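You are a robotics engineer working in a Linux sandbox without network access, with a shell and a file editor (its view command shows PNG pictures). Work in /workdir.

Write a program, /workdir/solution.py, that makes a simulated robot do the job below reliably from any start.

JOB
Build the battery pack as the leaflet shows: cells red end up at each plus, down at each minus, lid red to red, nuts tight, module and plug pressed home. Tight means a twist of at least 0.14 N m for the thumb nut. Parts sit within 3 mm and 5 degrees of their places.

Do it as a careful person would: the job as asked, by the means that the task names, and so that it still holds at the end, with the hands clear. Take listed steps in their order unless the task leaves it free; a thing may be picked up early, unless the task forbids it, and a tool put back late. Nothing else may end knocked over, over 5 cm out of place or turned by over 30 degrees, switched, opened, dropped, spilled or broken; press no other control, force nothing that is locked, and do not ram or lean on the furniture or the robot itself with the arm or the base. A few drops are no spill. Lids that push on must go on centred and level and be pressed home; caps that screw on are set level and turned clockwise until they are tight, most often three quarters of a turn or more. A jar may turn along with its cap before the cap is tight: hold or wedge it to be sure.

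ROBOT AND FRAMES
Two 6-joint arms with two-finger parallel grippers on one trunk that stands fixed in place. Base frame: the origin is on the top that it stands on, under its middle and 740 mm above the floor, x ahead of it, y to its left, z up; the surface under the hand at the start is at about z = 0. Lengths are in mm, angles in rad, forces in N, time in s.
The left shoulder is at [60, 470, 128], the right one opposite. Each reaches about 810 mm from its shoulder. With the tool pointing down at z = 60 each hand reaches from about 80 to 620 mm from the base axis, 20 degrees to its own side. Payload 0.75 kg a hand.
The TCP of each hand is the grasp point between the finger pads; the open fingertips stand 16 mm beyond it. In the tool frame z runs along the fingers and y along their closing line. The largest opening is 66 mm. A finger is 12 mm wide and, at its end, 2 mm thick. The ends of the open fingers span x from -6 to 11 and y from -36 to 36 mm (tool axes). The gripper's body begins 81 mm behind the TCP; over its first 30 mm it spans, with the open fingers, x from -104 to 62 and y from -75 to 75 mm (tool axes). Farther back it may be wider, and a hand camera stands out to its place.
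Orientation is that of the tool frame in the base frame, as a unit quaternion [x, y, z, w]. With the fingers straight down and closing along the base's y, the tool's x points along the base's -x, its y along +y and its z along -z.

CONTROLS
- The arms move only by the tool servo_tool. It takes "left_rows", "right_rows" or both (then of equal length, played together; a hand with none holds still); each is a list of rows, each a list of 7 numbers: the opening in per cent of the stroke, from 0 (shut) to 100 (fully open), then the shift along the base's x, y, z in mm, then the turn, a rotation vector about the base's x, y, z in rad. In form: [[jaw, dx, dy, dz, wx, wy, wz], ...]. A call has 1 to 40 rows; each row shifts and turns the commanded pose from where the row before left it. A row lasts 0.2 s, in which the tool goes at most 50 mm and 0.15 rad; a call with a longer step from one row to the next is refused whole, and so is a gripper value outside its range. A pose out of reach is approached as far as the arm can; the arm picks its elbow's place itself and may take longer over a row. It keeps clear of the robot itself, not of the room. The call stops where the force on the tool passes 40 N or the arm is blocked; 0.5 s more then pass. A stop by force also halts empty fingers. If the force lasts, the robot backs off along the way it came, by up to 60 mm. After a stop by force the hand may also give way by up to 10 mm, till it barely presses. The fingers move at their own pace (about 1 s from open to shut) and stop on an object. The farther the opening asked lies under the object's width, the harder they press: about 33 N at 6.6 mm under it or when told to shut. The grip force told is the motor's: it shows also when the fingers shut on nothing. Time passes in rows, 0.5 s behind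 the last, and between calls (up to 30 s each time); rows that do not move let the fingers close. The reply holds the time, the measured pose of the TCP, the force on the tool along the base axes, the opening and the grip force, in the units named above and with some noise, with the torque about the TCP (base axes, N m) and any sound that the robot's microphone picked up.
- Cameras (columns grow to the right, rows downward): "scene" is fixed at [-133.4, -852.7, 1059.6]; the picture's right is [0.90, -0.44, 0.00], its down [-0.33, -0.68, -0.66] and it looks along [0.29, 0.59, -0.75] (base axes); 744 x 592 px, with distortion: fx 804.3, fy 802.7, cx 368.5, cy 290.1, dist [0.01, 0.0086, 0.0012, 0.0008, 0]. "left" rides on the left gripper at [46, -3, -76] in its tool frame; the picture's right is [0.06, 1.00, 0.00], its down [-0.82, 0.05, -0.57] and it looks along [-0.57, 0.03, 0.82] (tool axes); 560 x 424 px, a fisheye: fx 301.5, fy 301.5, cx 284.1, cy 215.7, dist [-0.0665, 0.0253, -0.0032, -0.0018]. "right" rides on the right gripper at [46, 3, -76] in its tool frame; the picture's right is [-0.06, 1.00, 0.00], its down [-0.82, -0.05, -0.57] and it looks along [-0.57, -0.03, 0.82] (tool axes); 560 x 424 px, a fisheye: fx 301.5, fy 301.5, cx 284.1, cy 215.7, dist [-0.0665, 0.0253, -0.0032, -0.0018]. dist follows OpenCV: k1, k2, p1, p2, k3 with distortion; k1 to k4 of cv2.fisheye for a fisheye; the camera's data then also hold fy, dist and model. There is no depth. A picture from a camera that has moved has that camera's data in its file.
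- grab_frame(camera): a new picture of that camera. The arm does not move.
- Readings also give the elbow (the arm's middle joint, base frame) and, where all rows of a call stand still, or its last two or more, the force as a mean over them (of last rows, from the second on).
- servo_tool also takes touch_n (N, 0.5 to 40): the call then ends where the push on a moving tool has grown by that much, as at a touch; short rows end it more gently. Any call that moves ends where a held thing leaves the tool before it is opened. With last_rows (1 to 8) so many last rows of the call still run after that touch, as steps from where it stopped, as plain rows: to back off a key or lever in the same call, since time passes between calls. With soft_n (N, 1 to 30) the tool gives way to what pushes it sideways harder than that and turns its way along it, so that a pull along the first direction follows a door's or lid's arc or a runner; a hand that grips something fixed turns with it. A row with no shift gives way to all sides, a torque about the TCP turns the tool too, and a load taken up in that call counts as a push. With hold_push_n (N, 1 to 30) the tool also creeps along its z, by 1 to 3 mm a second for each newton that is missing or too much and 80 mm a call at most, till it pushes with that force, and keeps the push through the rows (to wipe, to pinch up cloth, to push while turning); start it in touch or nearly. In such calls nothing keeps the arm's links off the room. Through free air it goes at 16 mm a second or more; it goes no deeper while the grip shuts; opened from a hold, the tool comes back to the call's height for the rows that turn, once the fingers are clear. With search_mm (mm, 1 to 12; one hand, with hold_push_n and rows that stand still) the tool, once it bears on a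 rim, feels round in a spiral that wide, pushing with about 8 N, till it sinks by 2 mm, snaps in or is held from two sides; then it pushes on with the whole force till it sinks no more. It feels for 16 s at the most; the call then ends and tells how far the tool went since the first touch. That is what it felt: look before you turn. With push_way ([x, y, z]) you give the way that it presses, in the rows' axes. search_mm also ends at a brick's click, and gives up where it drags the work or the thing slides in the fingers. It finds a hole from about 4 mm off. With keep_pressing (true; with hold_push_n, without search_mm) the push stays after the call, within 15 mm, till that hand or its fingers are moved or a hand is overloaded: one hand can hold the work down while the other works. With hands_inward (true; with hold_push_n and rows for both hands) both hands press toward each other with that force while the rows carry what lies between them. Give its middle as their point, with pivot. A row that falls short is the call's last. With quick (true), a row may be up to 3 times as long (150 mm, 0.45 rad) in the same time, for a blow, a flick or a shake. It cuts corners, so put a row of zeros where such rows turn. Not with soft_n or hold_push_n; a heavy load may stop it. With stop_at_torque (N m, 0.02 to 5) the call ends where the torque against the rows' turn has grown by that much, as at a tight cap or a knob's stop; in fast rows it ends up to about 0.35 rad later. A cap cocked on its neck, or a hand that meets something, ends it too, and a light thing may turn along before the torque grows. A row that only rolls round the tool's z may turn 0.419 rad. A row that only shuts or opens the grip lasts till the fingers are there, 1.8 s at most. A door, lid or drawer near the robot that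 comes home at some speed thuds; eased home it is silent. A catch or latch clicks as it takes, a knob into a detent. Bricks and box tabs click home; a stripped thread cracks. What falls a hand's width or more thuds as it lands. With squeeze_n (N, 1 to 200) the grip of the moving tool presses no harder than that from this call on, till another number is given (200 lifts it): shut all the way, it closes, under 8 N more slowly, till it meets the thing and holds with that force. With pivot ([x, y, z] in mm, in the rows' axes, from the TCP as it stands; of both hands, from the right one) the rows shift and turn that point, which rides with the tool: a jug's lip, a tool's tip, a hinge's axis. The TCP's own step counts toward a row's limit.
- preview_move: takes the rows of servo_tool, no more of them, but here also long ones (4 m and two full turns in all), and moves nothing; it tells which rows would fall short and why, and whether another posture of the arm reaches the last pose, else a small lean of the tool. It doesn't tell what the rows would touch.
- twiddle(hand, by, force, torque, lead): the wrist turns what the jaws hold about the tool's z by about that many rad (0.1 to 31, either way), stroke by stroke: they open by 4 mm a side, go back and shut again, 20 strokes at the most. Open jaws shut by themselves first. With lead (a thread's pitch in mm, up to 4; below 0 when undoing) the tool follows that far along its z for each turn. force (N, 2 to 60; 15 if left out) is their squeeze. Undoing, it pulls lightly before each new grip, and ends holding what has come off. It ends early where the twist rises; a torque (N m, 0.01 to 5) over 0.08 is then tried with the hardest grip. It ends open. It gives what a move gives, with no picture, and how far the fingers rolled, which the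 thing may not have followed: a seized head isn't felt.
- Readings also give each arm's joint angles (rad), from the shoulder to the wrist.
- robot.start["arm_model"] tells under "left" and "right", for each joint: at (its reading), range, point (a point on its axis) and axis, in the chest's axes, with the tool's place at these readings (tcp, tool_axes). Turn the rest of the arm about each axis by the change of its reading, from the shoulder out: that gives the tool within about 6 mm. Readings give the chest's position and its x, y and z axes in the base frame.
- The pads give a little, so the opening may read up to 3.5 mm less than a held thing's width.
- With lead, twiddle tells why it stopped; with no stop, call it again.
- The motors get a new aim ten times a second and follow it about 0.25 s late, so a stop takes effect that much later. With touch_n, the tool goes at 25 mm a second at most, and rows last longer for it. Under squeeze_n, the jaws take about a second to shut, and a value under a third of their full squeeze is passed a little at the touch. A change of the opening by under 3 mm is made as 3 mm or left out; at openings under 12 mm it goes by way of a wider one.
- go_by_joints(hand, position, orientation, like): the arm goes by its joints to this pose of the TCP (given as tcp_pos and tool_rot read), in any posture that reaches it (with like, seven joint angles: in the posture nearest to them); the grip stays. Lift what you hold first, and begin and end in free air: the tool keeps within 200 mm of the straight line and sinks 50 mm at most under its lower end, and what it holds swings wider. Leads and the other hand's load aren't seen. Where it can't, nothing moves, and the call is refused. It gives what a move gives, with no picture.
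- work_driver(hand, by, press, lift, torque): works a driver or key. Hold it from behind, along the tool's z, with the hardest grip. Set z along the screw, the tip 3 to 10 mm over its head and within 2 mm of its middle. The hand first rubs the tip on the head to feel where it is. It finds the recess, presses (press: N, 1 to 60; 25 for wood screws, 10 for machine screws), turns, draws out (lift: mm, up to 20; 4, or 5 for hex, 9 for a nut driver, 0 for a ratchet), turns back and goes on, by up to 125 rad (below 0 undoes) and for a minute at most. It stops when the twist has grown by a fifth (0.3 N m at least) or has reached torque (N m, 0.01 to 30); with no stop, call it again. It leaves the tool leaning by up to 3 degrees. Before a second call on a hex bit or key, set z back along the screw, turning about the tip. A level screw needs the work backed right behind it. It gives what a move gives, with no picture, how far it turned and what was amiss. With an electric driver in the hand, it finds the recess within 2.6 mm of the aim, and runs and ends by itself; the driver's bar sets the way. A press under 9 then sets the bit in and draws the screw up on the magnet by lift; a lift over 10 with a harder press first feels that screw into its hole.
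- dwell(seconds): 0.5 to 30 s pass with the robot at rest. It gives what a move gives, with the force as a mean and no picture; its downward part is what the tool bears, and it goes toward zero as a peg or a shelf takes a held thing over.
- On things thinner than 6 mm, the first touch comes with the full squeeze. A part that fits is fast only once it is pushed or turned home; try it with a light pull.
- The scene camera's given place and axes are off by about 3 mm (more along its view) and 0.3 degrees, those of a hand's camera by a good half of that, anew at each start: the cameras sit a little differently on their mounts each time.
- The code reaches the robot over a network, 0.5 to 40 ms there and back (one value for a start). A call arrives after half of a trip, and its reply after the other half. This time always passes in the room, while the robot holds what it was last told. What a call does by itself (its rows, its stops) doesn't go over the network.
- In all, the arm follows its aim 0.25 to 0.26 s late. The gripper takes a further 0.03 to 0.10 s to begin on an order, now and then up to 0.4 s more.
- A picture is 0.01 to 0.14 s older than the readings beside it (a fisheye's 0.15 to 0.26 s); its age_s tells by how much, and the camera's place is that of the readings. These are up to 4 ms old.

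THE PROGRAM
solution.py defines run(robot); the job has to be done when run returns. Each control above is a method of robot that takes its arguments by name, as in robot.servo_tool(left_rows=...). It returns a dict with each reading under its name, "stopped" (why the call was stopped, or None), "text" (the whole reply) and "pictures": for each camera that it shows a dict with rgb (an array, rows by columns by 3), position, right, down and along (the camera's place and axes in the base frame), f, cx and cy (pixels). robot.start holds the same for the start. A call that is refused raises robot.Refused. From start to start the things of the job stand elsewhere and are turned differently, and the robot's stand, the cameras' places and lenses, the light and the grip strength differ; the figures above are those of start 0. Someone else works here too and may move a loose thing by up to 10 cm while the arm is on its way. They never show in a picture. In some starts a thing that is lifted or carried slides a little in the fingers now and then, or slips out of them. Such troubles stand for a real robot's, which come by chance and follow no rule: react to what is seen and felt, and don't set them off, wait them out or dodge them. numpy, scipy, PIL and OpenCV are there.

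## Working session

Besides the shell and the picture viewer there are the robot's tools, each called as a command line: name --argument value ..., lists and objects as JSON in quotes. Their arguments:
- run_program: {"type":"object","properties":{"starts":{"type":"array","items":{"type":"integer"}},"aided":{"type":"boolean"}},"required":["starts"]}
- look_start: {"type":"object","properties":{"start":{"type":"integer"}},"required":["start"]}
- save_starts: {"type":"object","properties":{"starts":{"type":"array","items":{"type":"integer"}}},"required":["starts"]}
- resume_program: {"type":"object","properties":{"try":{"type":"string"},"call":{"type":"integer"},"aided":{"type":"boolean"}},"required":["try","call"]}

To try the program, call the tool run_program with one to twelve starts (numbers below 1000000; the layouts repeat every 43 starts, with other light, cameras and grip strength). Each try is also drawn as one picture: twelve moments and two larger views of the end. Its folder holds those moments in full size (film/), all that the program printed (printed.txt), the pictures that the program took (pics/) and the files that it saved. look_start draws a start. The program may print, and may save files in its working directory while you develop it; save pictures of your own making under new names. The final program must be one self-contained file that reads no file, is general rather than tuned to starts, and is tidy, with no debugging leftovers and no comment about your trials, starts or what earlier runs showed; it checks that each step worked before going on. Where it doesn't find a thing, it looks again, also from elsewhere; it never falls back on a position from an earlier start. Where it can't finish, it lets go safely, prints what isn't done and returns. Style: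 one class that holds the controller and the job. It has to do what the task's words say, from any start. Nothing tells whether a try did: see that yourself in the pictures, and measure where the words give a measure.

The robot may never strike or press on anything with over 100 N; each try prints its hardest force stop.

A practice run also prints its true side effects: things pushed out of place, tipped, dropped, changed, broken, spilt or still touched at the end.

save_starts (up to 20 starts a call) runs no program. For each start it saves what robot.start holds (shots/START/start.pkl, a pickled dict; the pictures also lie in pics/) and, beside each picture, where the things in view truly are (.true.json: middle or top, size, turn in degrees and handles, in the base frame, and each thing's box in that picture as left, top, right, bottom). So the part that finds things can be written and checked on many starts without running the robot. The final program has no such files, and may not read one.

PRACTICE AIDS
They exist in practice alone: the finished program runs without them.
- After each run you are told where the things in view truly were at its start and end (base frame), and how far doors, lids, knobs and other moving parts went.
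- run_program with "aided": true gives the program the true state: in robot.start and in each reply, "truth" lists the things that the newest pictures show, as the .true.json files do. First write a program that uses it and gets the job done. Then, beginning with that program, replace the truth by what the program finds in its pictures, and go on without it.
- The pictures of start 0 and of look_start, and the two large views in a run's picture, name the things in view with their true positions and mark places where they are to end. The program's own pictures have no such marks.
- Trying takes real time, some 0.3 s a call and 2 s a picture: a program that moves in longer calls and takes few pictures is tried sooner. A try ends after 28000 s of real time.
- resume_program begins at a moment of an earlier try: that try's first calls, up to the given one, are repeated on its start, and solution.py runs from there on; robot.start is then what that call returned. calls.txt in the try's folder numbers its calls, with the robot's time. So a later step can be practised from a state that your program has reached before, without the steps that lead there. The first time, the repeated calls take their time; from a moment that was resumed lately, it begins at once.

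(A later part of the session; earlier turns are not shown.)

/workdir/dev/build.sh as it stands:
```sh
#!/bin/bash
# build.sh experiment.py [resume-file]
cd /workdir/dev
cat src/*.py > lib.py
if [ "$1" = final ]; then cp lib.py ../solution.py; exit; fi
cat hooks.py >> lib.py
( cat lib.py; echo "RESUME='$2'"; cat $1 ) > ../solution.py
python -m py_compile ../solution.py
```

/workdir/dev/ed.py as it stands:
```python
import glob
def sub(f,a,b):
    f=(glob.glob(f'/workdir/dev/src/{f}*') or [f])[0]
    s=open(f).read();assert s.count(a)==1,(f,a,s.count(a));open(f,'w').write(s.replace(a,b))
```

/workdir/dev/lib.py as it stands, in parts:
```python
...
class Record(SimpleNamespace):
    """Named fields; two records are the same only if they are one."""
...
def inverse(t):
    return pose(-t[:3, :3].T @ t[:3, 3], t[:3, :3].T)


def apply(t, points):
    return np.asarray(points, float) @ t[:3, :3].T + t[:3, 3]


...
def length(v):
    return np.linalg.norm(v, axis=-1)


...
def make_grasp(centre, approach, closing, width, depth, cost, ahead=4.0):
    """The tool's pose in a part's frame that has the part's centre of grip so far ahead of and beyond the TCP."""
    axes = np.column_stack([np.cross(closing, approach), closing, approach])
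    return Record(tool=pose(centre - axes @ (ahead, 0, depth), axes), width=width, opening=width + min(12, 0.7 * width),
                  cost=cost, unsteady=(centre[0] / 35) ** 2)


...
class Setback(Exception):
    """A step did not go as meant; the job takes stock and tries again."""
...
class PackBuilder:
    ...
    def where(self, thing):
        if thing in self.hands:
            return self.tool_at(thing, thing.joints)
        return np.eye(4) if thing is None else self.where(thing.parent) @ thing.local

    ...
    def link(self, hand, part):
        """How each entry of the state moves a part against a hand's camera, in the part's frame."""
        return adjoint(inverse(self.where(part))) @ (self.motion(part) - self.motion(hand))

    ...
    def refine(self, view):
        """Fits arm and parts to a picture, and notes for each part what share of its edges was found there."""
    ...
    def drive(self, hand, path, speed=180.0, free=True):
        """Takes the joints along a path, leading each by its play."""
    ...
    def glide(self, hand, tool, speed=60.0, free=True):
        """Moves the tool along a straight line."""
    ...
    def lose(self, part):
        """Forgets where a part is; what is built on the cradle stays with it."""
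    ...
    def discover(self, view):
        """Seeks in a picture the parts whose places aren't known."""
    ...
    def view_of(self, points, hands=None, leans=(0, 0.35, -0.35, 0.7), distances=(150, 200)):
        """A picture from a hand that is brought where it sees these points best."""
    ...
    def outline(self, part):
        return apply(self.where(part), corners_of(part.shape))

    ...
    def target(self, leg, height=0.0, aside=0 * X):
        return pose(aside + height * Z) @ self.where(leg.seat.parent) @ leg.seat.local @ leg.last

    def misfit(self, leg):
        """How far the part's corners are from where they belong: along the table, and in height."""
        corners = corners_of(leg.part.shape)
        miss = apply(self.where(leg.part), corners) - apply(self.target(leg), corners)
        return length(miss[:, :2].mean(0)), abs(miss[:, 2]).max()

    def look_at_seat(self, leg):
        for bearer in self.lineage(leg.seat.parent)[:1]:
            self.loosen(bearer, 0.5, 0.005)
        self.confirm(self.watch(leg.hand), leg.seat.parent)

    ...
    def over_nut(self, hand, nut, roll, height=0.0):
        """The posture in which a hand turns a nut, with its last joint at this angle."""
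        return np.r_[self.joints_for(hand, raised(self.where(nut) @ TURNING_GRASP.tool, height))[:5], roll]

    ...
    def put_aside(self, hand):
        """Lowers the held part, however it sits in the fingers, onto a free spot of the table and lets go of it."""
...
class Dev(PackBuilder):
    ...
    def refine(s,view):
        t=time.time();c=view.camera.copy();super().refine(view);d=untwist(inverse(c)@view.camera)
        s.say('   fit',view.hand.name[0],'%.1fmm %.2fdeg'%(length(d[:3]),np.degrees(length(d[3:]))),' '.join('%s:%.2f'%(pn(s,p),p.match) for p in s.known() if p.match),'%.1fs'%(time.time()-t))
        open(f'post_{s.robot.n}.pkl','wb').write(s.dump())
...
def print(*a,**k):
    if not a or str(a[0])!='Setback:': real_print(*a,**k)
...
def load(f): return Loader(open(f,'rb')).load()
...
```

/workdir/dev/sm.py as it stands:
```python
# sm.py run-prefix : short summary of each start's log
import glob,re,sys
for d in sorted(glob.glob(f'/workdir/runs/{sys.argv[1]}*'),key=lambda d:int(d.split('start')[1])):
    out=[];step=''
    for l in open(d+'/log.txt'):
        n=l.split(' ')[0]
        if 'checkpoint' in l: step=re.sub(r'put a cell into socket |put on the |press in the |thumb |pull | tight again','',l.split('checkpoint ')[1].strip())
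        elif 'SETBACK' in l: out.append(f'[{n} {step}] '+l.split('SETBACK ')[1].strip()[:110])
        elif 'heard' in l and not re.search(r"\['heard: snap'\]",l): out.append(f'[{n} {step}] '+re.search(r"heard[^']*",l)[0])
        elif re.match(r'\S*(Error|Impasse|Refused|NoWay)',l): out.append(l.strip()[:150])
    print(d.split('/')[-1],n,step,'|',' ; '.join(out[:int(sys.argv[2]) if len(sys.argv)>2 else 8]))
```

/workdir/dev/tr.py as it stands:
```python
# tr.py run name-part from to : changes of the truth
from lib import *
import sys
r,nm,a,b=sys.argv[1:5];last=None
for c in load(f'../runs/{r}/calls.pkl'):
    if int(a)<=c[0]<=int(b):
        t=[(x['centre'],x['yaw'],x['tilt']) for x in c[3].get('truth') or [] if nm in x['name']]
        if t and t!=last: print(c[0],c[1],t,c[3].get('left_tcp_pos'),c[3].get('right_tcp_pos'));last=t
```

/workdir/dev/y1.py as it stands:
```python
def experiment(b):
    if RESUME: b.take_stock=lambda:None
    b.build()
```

View /workdir/dev/m1.png

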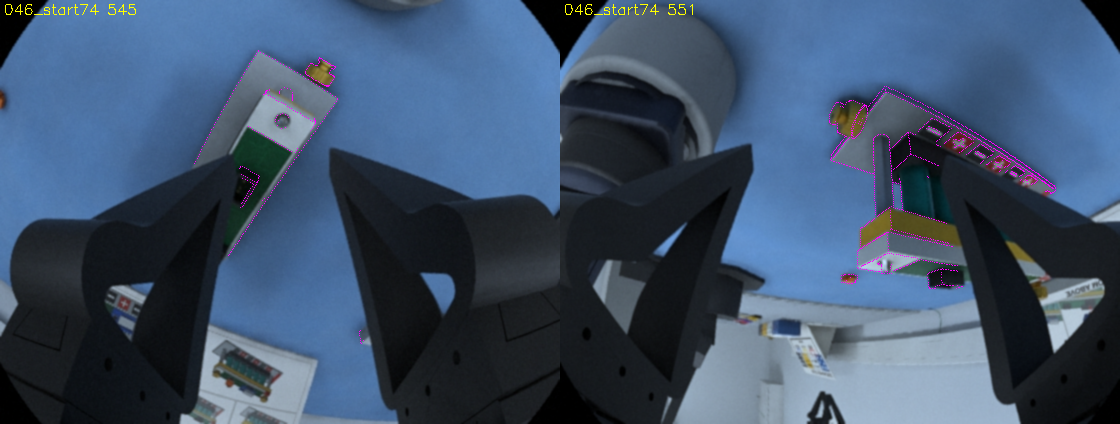

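```bash
cd /workdir/dev; export OMP_NUM_THREADS=1; cp -r src /tmp/src_046; python - <<'E'
from ed import sub
sub('70','''        for _ in range(4):
            miss = apply(self.where(hand), point) - place
            if length(miss[:2]) < within and abs(miss[2]) < 1.5 or length(hand.force) > 18:
''','''        for leeway in (1, 1, 1, 1.2, 1.4, 1.7, 2, 2.3):
            miss = (apply(self.where(hand), point) - place) / leeway
            if length(miss[:2]) < within and abs(miss[2]) < 1.5 or length(hand.force) > 18:
''')
sub('45','''TURNING_GRASP = make_grasp(11.5 * Z, -Z, Y, 20.2, 10.5, 0, 0)''','''TURNING_GRASP = Record(**{**vars(make_grasp(11.5 * Z, -Z, Y, 20.2, 10.5, 0, 0)), "opening": 42})''')
sub('70','''        self.drive(hand, [self.over_nut(hand, nut, roll)], 400)''','''        self.drive(hand, [self.over_nut(hand, nut, hand.joints[5], 1), self.over_nut(hand, nut, roll)], 400)''')
sub('70','''        for force in (15, 20, 25, 30, 36, 42):
            if self.snaps == snaps and hand.force[2] < 28:
''','''        start = self.where(leg.part)
        for force in (15, 20, 25, 30, 36, 42):
            if self.snaps == snaps and hand.force[2] < 28 and length((self.where(leg.part) - start)[:2, 3]) < 3.6:
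''')
sub('70','''        raise Setback(f"the {part.kind} doesn't go into its place")''','''        self.glide(hand, self.target(leg, seat.hover) @ inverse(part.local))
        self.put_aside(hand)
        raise Setback(f"the {part.kind} doesn't go into its place")''')
sub('65','''                self.lose(link)
                self.discover(view)
                raise''','''                self.lose(link)
                link.dropped = True
                self.discover(view)
                raise''')
E
grep -n "dropped" src/*.py | cut -c1-170; sed -n 1,180p src/35_detect.py
```

```text
src/45_grasps.py:64:# How else it may lie once it has been dropped.
src/45_grasps.py:71:    return RESTS[part.kind] + TUMBLES.get(part.kind, []) * part.dropped
src/50_state.py:53:                             seat=None, match=None, hint=None, ghost=[], rough=True, dropped=False, tried=[], turned=0.0)
src/60_plan.py:116:        count = 1 if part.kind == "nut" and not part.dropped else 12
src/65_find.py:12:        part.dropped |= part.parent not in (None, self.stand) or part.seat is not None
src/65_find.py:174:        """Finds a part anew, in a near picture that shows all of it; a dropped nut is looked at from its side."""
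src/65_find.py:175:        aslant = part.dropped and part.kind == "nut" and self.view_of(self.outline(part), None, (-0.5, -0.7), (70, 90))
src/65_find.py:199:                link.dropped = True


# ---------------------------------------------------------------- finding parts by their colours

WORK_LOW, WORK_HIGH = np.array([[-100, -600], [640, 600]])
FAMILIES = [(STEEL, WHITE, GREY), (BLACK, DARK, PIT), (YELLOW, BRASS), [TABLE], [RED], [GREEN], [TEAL], [ORANGE], [BLUE]]
LEAFLET = make_shape([box(ANY, span(430), (-3, 100), (0, 303))])
LEAFLET_LEAN = spin(X, -0.47)


def on_table(place):
    return pose((*place[:2], 0), turn(place[2] * Z))


def in_work_area(points):
    return ((points[..., :2] > WORK_LOW) & (points[..., :2] < WORK_HIGH)).all(-1)


def grouped(groups, weights):
    """A pattern: groups of points, each of one colour."""
    sizes = [len(points) for _, points in groups]
    return Record(point=np.concatenate([points for _, points in groups]), weight=np.divide(weights, sum(weights)),
                  colour=np.repeat([colour for colour, _ in groups], sizes),
                  mean=np.repeat(np.eye(len(sizes)) / sizes, sizes, 0))


def make_pattern(scene, eye, margin):
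    """What an eye sees of a thing that stands at the origin, and of the table just round it."""
    shape, where = scene[0]
    ahead, radius, size = apply(where, shape.middle) - eye, shape.radius + margin + 6, 100
    across = unit(np.cross(ahead, (1, 0.618, 0)))
    grid = np.linspace(-radius, radius, size)
    way = unit(ahead + grid[:, None, None] * across + grid[:, None] * unit(np.cross(ahead, across))).reshape(-1, 3)
    distance, colour, _, number = cast(scene, pose(eye), way)
    hit, step = number >= 0, grid[1] - grid[0]
    height = np.median(eye[2] + way[hit, 2] * distance[hit]) / 2
    points = eye + way * np.where(hit, distance, (height - eye[2]) / way[:, 2].clip(None, -0.01))[:, None]
    out = step * cv2.distanceTransform((~hit).astype(np.uint8).reshape(size, size), cv2.DIST_L2, 5).ravel()
    groups, weights = [], []
    for own in np.setdiff1d(colour[hit], ANY):
        inside = np.flatnonzero(cv2.erode((colour == own).astype(np.uint8).reshape(size, size), np.ones((2, 2))))
        if len(inside) > (0.2 if own in (BLACK, DARK, PIT) else 0.02) * hit.sum():
            groups.append((own, points[inside[np.linspace(0, len(inside) - 1, 10 + int(len(inside) ** 0.5)).astype(int)]]))
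            weights.append(len(inside) ** 0.35)
    ring = np.flatnonzero((out > margin) & (out < margin + max(2, step)))
    return grouped([*groups, (TABLE, points[ring[::1 + len(ring) // 70]])], [*weights, 0.6 * sum(weights)])


def pattern_scores(view, maps, pattern, places):
    """For each place (x, y and turn), how well all the pattern's colours are met, from 0 to 1."""
    flat = (pattern.point[:, 0] + 1j * pattern.point[:, 1]) * np.exp(1j * places[:, 2:])
    points = np.stack([flat.real + places[:, :1], flat.imag + places[:, 1:2], flat.real * 0 + pattern.point[:, 2]], -1)
    like = maps[(pattern.colour, *pixels_of(view, points))]
    return (np.exp(np.log(like @ pattern.mean + 0.1) @ pattern.weight) - 0.1) * in_work_area(places)


def climb(view, maps, pattern, places, spreads, random):
    """Improves each of these places by random steps of falling size."""
    radius = length(pattern.point[:, :2]).mean()
    for spread in spreads:
        steps = random.standard_normal((len(places), 40 + 300 // len(places), 3))
        steps[:, 0] = 0
        tries = places[:, None] + spread * steps * [1, 1, 0.7 / radius]
        scores = pattern_scores(view, maps, pattern, tries.reshape(-1, 3)).reshape(len(places), -1)
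        places = tries[np.arange(len(places)), scores.argmax(1)]
    return places, scores.max(1)


def distinct(places, scores, apart, count):
    """The best places, leaving out those that lie near a better one."""
    kept, places = [], places[np.argsort(-scores)]
    while len(places) and len(kept) < count:
        kept.append(places[0])
        places = places[length(places[:, :2] - places[0, :2]) > apart]
    return np.array(kept)


def seed_places(view, maps, pattern, random):
    """Random places at which a point of a pattern meets a pixel of its colour."""
    seeds, eye = [np.zeros((1, 3))], view.camera[:3, 3]
    for colour in np.setdiff1d(pattern.colour, TABLE):
        pixels, own = np.argwhere(maps[colour] > 0.5)[:, ::-1], pattern.point[pattern.colour == colour]
        if len(pixels) > 5:
            way = rays(view.lens, random.choice(pixels, 6000)) @ view.camera[:3, :3].T
            point, yaw = random.choice(own, 6000), random.uniform(-np.pi, np.pi, 6000)
            met = eye + way * ((point[:, 2] - eye[2]) / way[:, 2].clip(None, -0.01))[:, None]
            flat = (point[:, 0] + 1j * point[:, 1]) * np.exp(1j * yaw)
            seeds.append(np.c_[met[:, 0] - flat.real, met[:, 1] - flat.imag, yaw][in_work_area(met)][:1000])
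    return np.concatenate(seeds)


def colour_maps(view, scene):
    """How like each colour every pixel is; where fingers or known things are, no colour counts for or against."""
    if view.maps is None:
        feature = features(view.rgb)
        view.maps = np.array([likeness(feature, colour) for colour in range(ANY)])
        best = view.maps.max(0)
        for family in map(list, FAMILIES):
            view.maps[family] = np.minimum(3 * view.maps[family], 1) * (view.maps[family].max(0) / best) ** 4
    height, width = view.free.shape
    pixel = np.moveaxis(np.mgrid[1:height:3, 1:width:3][::-1], 0, -1)
    taken = cast(scene, view.camera, rays(view.lens, pixel.reshape(-1, 2)))[3].reshape(pixel.shape[:2]) >= 0
    taken = cv2.resize(cv2.dilate(taken.astype(np.uint8), np.ones((3, 3))), (width, height)) > 0
    maps = np.where(view.free & ~taken, view.maps, np.float32(0.1))
    maps[TABLE][taken | ~view.free] = 0.6
    return maps


def pixels_of(view, points):
    """Rows and columns at which points of the base frame are seen; points out of sight fall on the border."""
    x, y = np.moveaxis(project(view.lens, apply(inverse(view.camera), points)).round().astype(int), -1, 0)
    return y.clip(0, view.free.shape[0] - 1), x.clip(0, view.free.shape[1] - 1)


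def detect(view, maps, scene, random):
    """The best score and place of a thing that is given as it stands at the origin."""
    def improved(place, spreads):
        eye = apply(inverse(on_table(place)), view.camera[:3, 3])
        seen = make_pattern(scene, eye, 0.8 + 1.5 * length(eye) / view.lens.f[0])
        (place,), (score,) = climb(view, maps, seen, place[None], spreads, random)
        return score, place

    pattern, radius = make_pattern(scene, 3000 * Z, 10), scene[0][0].radius
    places = seed_places(view, maps, pattern, random)
    places = distinct(places, pattern_scores(view, maps, pattern, places), radius / 4, 30)
    places, scores = climb(view, maps, pattern, places, radius / np.array([4, 6, 10, 16]), random)
    if scores.max() < 0.2:
        return 0.0, places[0]
    good = scores > 0.7 * scores.max()
    found = [improved(place + [0, 0, turned], radius / np.array([3, 5, 10]))
             for place in distinct(places[good], scores[good], radius, 3) for turned in np.arange(8) * np.pi / 4]
    for count, spreads in ((5, (4, 3, 2)), (3, (2, 1, 0.5))):
        found = [improved(place, spreads) for _, place in sorted(found, key=lambda pair: -pair[0])[:count]]
    return max(found, key=lambda pair: pair[0])


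def detect_leaflet(view, maps, random):
    """The leaflet stands ahead and faces the robot; its white margins and the table round its foot give its place."""
    def line(start, end, lean=LEAFLET_LEAN):
        return apply(lean, np.linspace(start, end, 16))

    pattern = grouped([(WHITE, line((-205, 0, 5), (205, 0, 5))), (TABLE, line((-215, -6, 0), (215, -6, 0), np.eye(4))),
                       (WHITE, np.concatenate([line((x, 0, 5), (x, 0, 250)) for x in (-205, 205)])),
                       (TABLE, np.concatenate([line((x, 0, 0), (x, 0, 70)) for x in (-217, 217)])),
                       (WHITE, np.concatenate([line((-195, 0, z), (195, 0, z)) for z in (30, 80, 130, 200)])),
                       (TABLE, line((-215, -30, 0), (215, -30, 0), np.eye(4)))], [1, 1, 1, 1, 2, 1])
    maps = np.maximum(maps, 0.5 * maps[[BLACK, DARK, PIT]].max(0))
    places = random.uniform((250, -350, -1.95), (560, 350, -1.2), (40000, 3))
    scores = np.concatenate([pattern_scores(view, maps, pattern, some) for some in np.split(places, 20)])
    places, scores = climb(view, maps, pattern, distinct(places, scores, 15, 30), (20, 14, 10, 7, 5, 3, 2), random)
    scores *= abs(places[:, 2] + np.pi / 2) < 0.45
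    return scores.max(), places[scores.argmax()]


def without_arms(view, other):
    """Fills in what the dark arms hide in a fixed camera's picture from another one."""
    dark = [cv2.blur(colour_maps(some, [])[[BLACK, DARK, PIT]].max(0), (9, 9)) for some in (view, other)]
    view.rgb, view.maps = np.where((dark[0] > dark[1] + 0.3)[..., None], other.rgb, view.rgb), None
    return view


def cell_in_stand(hole, red_up):
    return pose((*hole, CELL_IN_STAND)) @ spin(X, 0 if red_up else np.pi)


def read_stand(view, scene, stand, holes, random):
    """The poses in the stand of the cells that are plainly seen in these holes."""
    maps = np.concatenate([colour_maps(view, []), [0.5 * view.free]])
    options = {hole: [[], [cell_in_stand(hole, True)], [cell_in_stand(hole, False)]] for hole in holes}
    chosen, sure = {hole: options[hole][2] for hole in holes}, {}
    for hole in holes * 2:
        points = np.r_[random.uniform((-6, -6, 26), (6, 6, 33), (150, 3)), random.uniform(-6, (6, 6, 26), (80, 3))]
        points = apply(stand, points + (*hole, CELL_IN_STAND))
        way, scores = unit(apply(inverse(view.camera), points)), []
        for chosen[hole] in options[hole]:
            cells = [(SHAPES["cell"], stand @ local) for some in chosen.values() for local in some]
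            scores.append(maps[(cast(scene + cells, view.camera, way)[1], *pixels_of(view, points))].mean())
        _, second, best = np.argsort(scores)
        chosen[hole], sure[hole] = options[hole][best], scores[best] > max(0.6, scores[second] + 0.12)
    return [local for hole in holes if sure[hole] for local in chosen[hole]]
```

```bash
cd /workdir/dev; export OMP_NUM_THREADS=1; python - <<'E'
from ed import sub
sub('65','''        view = aslant or self.view_of(self.outline(part))
        if view:
            self.lose(part)
            self.refine(view)
            self.discover(view)
        part.rough = False
''','''        view, moved = aslant or self.view_of(self.outline(part)), False
        if view:
            self.lose(part)
            self.refine(view)
            self.discover(view)
            moved = not part.dropped and (part.local is None or length(self.where(part)[:3, 3] - part.hint) > 25)
        part.rough, part.dropped = moved, moved or part.dropped
''')
E
./build.sh y1.py; cat > t8.py <<'E'
from lib import *
import glob,sys,re
for d in sorted(glob.glob('../runs/0[2-4]*')):
    if not os.path.exists(d+'/calls.pkl') or not os.path.exists(d+'/log.txt'): continue
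    T=open(d+'/log.txt').read().split('\n');L=None;held=''
    for l in T:
        if ' choose ' in l: held=l.split()[2]
        if 'SETBACK' in l and ('left the tool' in l or 'slipped' in l):
            L=L or {c[0]:c for c in load(d+'/calls.pkl')};n=int(l.split()[0])
            name=dict(ce='teal',nu='nut',sp='spacer',li='lid',mo='module',pl='plug').get(held[:2],'?')
            def tr(k,step):
                while k in L and not L[k][3].get('truth'): k+=step
                return [(tuple(int(x) for x in t['centre']),t['tilt']) for t in L[k][3]['truth'] if name in t['name']] if k in L else []
            a,b=tr(n-1,-1),tr(min(n+8,max(L)),-1)
            print(d[8:],n,held,[x for x in a if x not in b][:1],'->',[x for x in b if x not in a][:1])
E
python t8.py
```

```text
025_start7 220 sp8 [((239, 63, 125), 1)] -> [((293, -466, 6), 0)]
025_start7 251 sp8 [((309, -466, 216), 11)] -> [((236, 54, 89), 6)]
031_start3 568 nu10 [((105, -26, 93), 0)] -> [((105, -25, 93), 0)]
031_start3 591 nu10 [((261, 1, 95), 4)] -> [((260, 6, 93), 0)]
031_start3 616 nu10 [((260, 6, 93), 0)] -> [((261, 7, 93), 0)]
031_start3 651 nu10 [] -> []
035_start10 212 li9 [((218, -249, 48), 0)] -> [((222, -248, 10), 0)]
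035_start9 585 pl13 [((231, -187, 41), 89)] -> [((233, -190, 6), 90)]
040_start58 177 sp8 [((308, -201, 46), 0)] -> [((303, -218, 6), 0)]
041_start47 551 mo12 [((284, 453, 48), 0)] -> [((286, 452, 9), 0)]
041_start52 205 sp8 [((74, -246, 6), 1)] -> [((76, -247, 6), 0)]
046_start70 429 nu11 [((529, -290, 8), 0)] -> [((368, -43, 93), 0)]
```

```bash
cd /workdir/dev; ./build.sh y1.py /workdir/runs/046_start74/ck_366.pkl
```

```text
(no output)
```

resume_program --try "046_start74" --call 366 --aided true

```text
start 74: the program ran to its end; ended at 1472 s after 356 calls; force stops 0; side effects: none; picture: runs/047_start74/film.png
truly, at the start (base frame, mm): cell cradle middle [222.0, 0.0, 45.0], turned 178.0 degrees; teal cell middle [328.0, 310.0, 38.0], turned -84.0 degrees; teal cell middle [284.0, 343.0, 38.0], turned -34.0 degrees; teal cell middle [292.0, 268.0, 38.0], turned 16.0 degrees; teal cell middle [288.0, 306.0, 38.0], turned 66.0 degrees; teal cell middle [350.0, 398.0, 9.0], turned 130.0 degrees; teal cell middle [332.0, 272.0, 38.0], turned 166.0 degrees; yellow cell spacer middle [132.0, 126.0, 6.0], turned 7.0 degrees; contact lid middle [228.0, -176.0, 10.0], turned 116.0 degrees; thumb nut middle [316.0, -71.0, 8.0], turned -78.0 degrees; thumb nut middle [316.0, -202.0, 8.0], turned -132.0 degrees; blue protection module middle [213.0, 401.0, 9.0], turned -55.0 degrees; orange link plug middle [279.0, -313.0, 6.0], turned -8.0 degrees; cell stand middle [308.0, 308.0, 10.0], turned -84.0 degrees; battery pack leaflet middle [545.0, 41.0, 133.0], turned -89.0 degrees
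truly, at the end (base frame, mm): cell cradle middle [221.0, -2.0, 45.0], turned -178.0 degrees; teal cell middle [276.0, 1.0, 42.0], turned -133.0 degrees; teal cell middle [166.0, -3.0, 42.0], turned -9.0 degrees; teal cell middle [232.0, -1.0, 42.0], turned 147.0 degrees; teal cell middle [210.0, -2.0, 42.0], turned 151.0 degrees; teal cell middle [188.0, -3.0, 42.0], turned 76.0 degrees; teal cell middle [254.0, -1.0, 42.0], turned -153.0 degrees; yellow cell spacer middle [221.0, -1.0, 69.0], turned 2.0 degrees; contact lid middle [220.0, -1.0, 84.0], turned -178.0 degrees; thumb nut middle [142.0, -4.0, 93.0], turned 48.0 degrees; thumb nut middle [300.0, 1.0, 93.0], turned -164.0 degrees; blue protection module middle [242.0, -1.0, 95.0], turned -178.0 degrees; orange link plug middle [184.0, -3.0, 102.0], turned -180.0 degrees; cell stand middle [308.0, 308.0, 10.0], turned -84.0 degrees
4 setbacks; real 614 s
```

```bash
cd /workdir/dev; export OMP_NUM_THREADS=1; ./build.sh y1.py; python sm.py 047; python chk.py 047; grep -v "seen\|go_by\| fit \|nudge\|set_jaw" ../runs/047_start74/log.txt | awk '$1<520' | cut -c1-160
```

```text
047_start74 721 end | [370 set on nut 2] the nut is not where it was ; [437 set on nut 2] the nut sits askew in the fingers ; [446 set on nut 2] the nut sits askew in the fingers ; [455 set on nut 2] the nut sits askew in the fingers
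047_start74 12 worst 1.4 mm 2 deg {} cradle moved 5 mm 2 deg [0.13, 0.18, 0.19] Fmax 16
366 == checkpoint set on thumb nut 2
366   choose nu10 right -1.0 0.34 direct
370   try_out nu10 tilt 0 0.43 [([230.0, -62.0, 8.0], 180)]
370   try_out nu10 tilt 60 0.44 [([230.0, -62.0, 8.0], 180)]
370   try_out nu10 tilt 90 0.42 [([230.0, -62.0, 8.0], 180)]
370   try_out nu10 tilt 180 0.48 [([230.0, -62.0, 8.0], 180)]
370   spot r nu10 True 1.00 [229. -63.  16.] [ 1.  1. -0.]
370 SETBACK the nut is not where it was
373 == checkpoint set on thumb nut 2
376   try_out nu10 tilt 0 0.47 [([230.0, -62.0, 8.0], 180)]
376   try_out nu10 tilt 60 0.27 [([230.0, -62.0, 8.0], 180)]
376   try_out nu10 tilt 90 0.38 [([230.0, -62.0, 8.0], 180)]
376   try_out nu10 tilt 180 0.85 [([230.0, -62.0, 8.0], 180)]
376   spot r nu10 True 0.97 [231. -61.  16.] [-1. -1. -0.]
376 == checkpoint set on thumb nut 2
376   choose nu10 right 0.94 6.84 [400.  -0.  16.]
392   lower True [3.3 0.4]
396   release nu10 [ 0.03  3.93 -0.   -0.    0.   -0.73]
396 == checkpoint set on thumb nut 2
396   choose nu10 right 0.77 6.68 [167.42 -77.56  10.16]
414   lower True [4.4 0.3]
418   release nu10 [ 0.    2.75 -3.28 -1.04  0.    0.  ]
418 == checkpoint set on thumb nut 2
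418   choose nu10 right 0.26 4.16 [375.64  -6.9    5.6 ]
437 SETBACK the nut sits askew in the fingers
440 == checkpoint set on thumb nut 2
440   choose nu10 right 0.18 5.24 [399.04 -56.86   5.6 ]
446 SETBACK the nut sits askew in the fingers
449 == checkpoint set on thumb nut 2
449   choose nu10 right 0.18 5.17 [373.94  -6.85   5.6 ]
455 SETBACK the nut sits askew in the fingers
462 == checkpoint set on thumb nut 2
464   try_out nu10 tilt 0 0.55 [([84.0, -72.0, 10.0], 59)]
464   try_out nu10 tilt 60 0.62 [([84.0, -72.0, 10.0], 59)]
464   try_out nu10 tilt 90 0.71 [([84.0, -72.0, 10.0], 59)]
464   try_out nu10 tilt 180 0.63 [([84.0, -72.0, 10.0], 59)]
464   spot s nu10 True 0.90 [ 76. -70.  10.] [ 0. -2. -0.]
467   try_out nu10 tilt 0 0.27 [([84.0, -72.0, 10.0], 59)]
467   try_out nu10 tilt 60 0.77 [([84.0, -72.0, 10.0], 59)]
467   try_out nu10 tilt 90 0.30 [([84.0, -72.0, 10.0], 59)]
467   try_out nu10 tilt 180 0.30 [([84.0, -72.0, 10.0], 59)]
467   spot r nu10 True 0.95 [ 90. -77.   6.] [-1. -0.  0.]
467 == checkpoint set on thumb nut 2
467   choose nu10 right -0.5 3.61 [272.82 -68.42   5.6 ]
485   lower True [1.5 0.7]
489   release nu10 [-0.03 -1.44 -0.06 -0.52 -0.    0.22]
489 == checkpoint set on thumb nut 2
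489   choose nu10 right -1.0 0.33 direct
513   thread False  [4.  0.9]
```

```bash
cd /workdir/dev; export OMP_NUM_THREADS=1; awk '$1>=414 && $1<=437' ../runs/047_start74/log.txt | grep -v "seen cr0\|go_by" | cut -c1-150;  python tr.py 047_start74 nut 412 440 | cut -c1-60 | head -20
```

```text
414    fit r 0.6mm 0.04deg cr0:0.33 st1:0.94 sp8:0.86 li9:0.24 nu10:0.62 nu11:0.55 0.1s
414   seen nu10 0.62 0.62 2541
414    fit r 0.0mm 0.02deg cr0:0.32 st1:0.94 sp8:0.86 li9:0.24 nu10:0.64 nu11:0.55 0.2s
414   seen nu10 0.64 0.63 2543
414   lower True [4.4 0.3]
415   nudge [ 0.6 -0.6 -0.8] F [-1. -0.  2.] w 19.1
418    fit r 0.3mm 0.10deg cr0:0.36 st1:0.95 ce2:0.93 ce6:0.93 sp8:0.98 li9:0.48 nu10:0.72 nu11:0.67 0.2s
418   seen nu10 0.72 0.63 2315
418   release nu10 [ 0.    2.75 -3.28 -1.04  0.    0.  ]
418 == checkpoint set on thumb nut 2
418   choose nu10 right 0.26 4.16 [375.64  -6.9    5.6 ]
422    fit r 1.4mm 0.14deg cr0:0.54 ce2:0.24 ce3:0.43 ce7:0.38 sp8:0.95 li9:0.80 nu10:0.56 0.2s
422   seen nu10 0.56 0.88 1166
424    fit r 0.3mm 0.09deg cr0:0.46 ce2:0.64 ce3:0.22 ce7:0.68 sp8:0.95 li9:0.99 nu10:0.52 0.1s
424   seen nu10 0.52 0.81 1820
426   nudge [ 0.2 -0.6  0.2] F [-1. -2.  0.] w 32.0
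427   set_jaw F [-0. -3.  1.] w 19.1
429    fit r 0.9mm 0.23deg cr0:0.53 ce2:0.58 ce3:0.19 ce7:0.41 sp8:1.00 li9:0.84 nu10:0.50 0.2s
429   seen nu10 0.50 0.54 2472
433    fit r 0.7mm 0.36deg cr0:0.67 sp8:0.74 li9:0.33 nu10:0.70 nu11:0.49 0.2s
433   seen nu10 0.70 0.61 2478
435    fit r 0.2mm 0.07deg cr0:0.71 sp8:0.79 li9:0.18 nu10:0.48 0.1s
435   seen nu10 0.48 0.63 2485
435    fit r 0.0mm 0.00deg cr0:0.71 sp8:0.79 li9:0.18 nu10:0.48 0.2s
435   seen nu10 0.48 0.63 2498
435    fit r 0.0mm 0.00deg cr0:0.71 sp8:0.79 li9:0.18 nu10:0.50 0.2s
435   seen nu10 0.50 0.63 2498
436   nudge [ 1.1 -0.1  0.5] F [0. 0. 2.] w 19.1
437    fit r 0.2mm 0.05deg cr0:0.70 sp8:0.96 nu10:0.14 0.1s
437   seen nu10 0.14 0.64 2498 hidden [-2. -0.  3.]
437    fit r 0.0mm 0.00deg cr0:0.70 sp8:0.96 nu10:0.15 0.1s
437   seen nu10 0.15 0.64 2498 hidden [-2. -0.  3.]
437    fit r 0.0mm 0.00deg cr0:0.70 sp8:0.96 nu10:0.14 0.1s
437   seen nu10 0.14 0.64 2497 hidden [-2. -0.  3.]
437    fit r 0.0mm 0.00deg cr0:0.70 sp8:0.96 nu10:0.16 0.2s
437   seen nu10 0.16 0.64 2500 hidden [-2. -0.  3.]
437 SETBACK the nut sits askew in the fingers
412 grab_frame [([169.0, -74.0, 20.0], -69.0, 91), ([302.0, 
413 servo_tool [([170.0, -74.0, 10.0], -69.0, 90), ([302.0, 
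414 grab_frame [([170.0, -73.0, 10.0], -69.0, 90), ([302.0, 
415 servo_tool [([170.0, -74.0, 10.0], -69.0, 90), ([302.0, 
416 servo_tool [([170.0, -73.0, 10.0], -70.0, 90), ([302.0, 
427 servo_tool [([170.0, -74.0, 10.0], -71.0, 90), ([302.0, 
428 servo_tool [([170.0, -73.0, 51.0], -71.0, 90), ([302.0, 
430 servo_tool [([217.0, -34.0, 138.0], -119.0, 119), ([302.
431 servo_tool [([372.0, 6.0, 77.0], -55.0, 61), ([302.0, 2.
432 servo_tool [([371.0, 1.0, 37.0], -56.0, 61), ([302.0, 2.
434 servo_tool [([372.0, -1.0, 20.0], -56.0, 62), ([302.0, 2
436 servo_tool [([373.0, -1.0, 11.0], -56.0, 62), ([302.0, 2
439 servo_tool [([372.0, -1.0, 48.0], -55.0, 62), ([302.0, 2
```

```bash
cd /workdir/dev; export OMP_NUM_THREADS=1; python - <<'E'
from ed import sub
sub('70','''                if leg.seat.parent:
                    return False
        self.look_at_seat(leg)
        return self.misfit(leg)[1] < (3.5 if leg.seat.parent else 7)
''','''                if leg.seat.parent:
                    return False
        if leg.seat.parent:
            self.look_at_seat(leg)
        return self.misfit(leg)[1] < (3.5 if leg.seat.parent else 7)
''')
E
./build.sh y1.py
```

```text
(no output)
```

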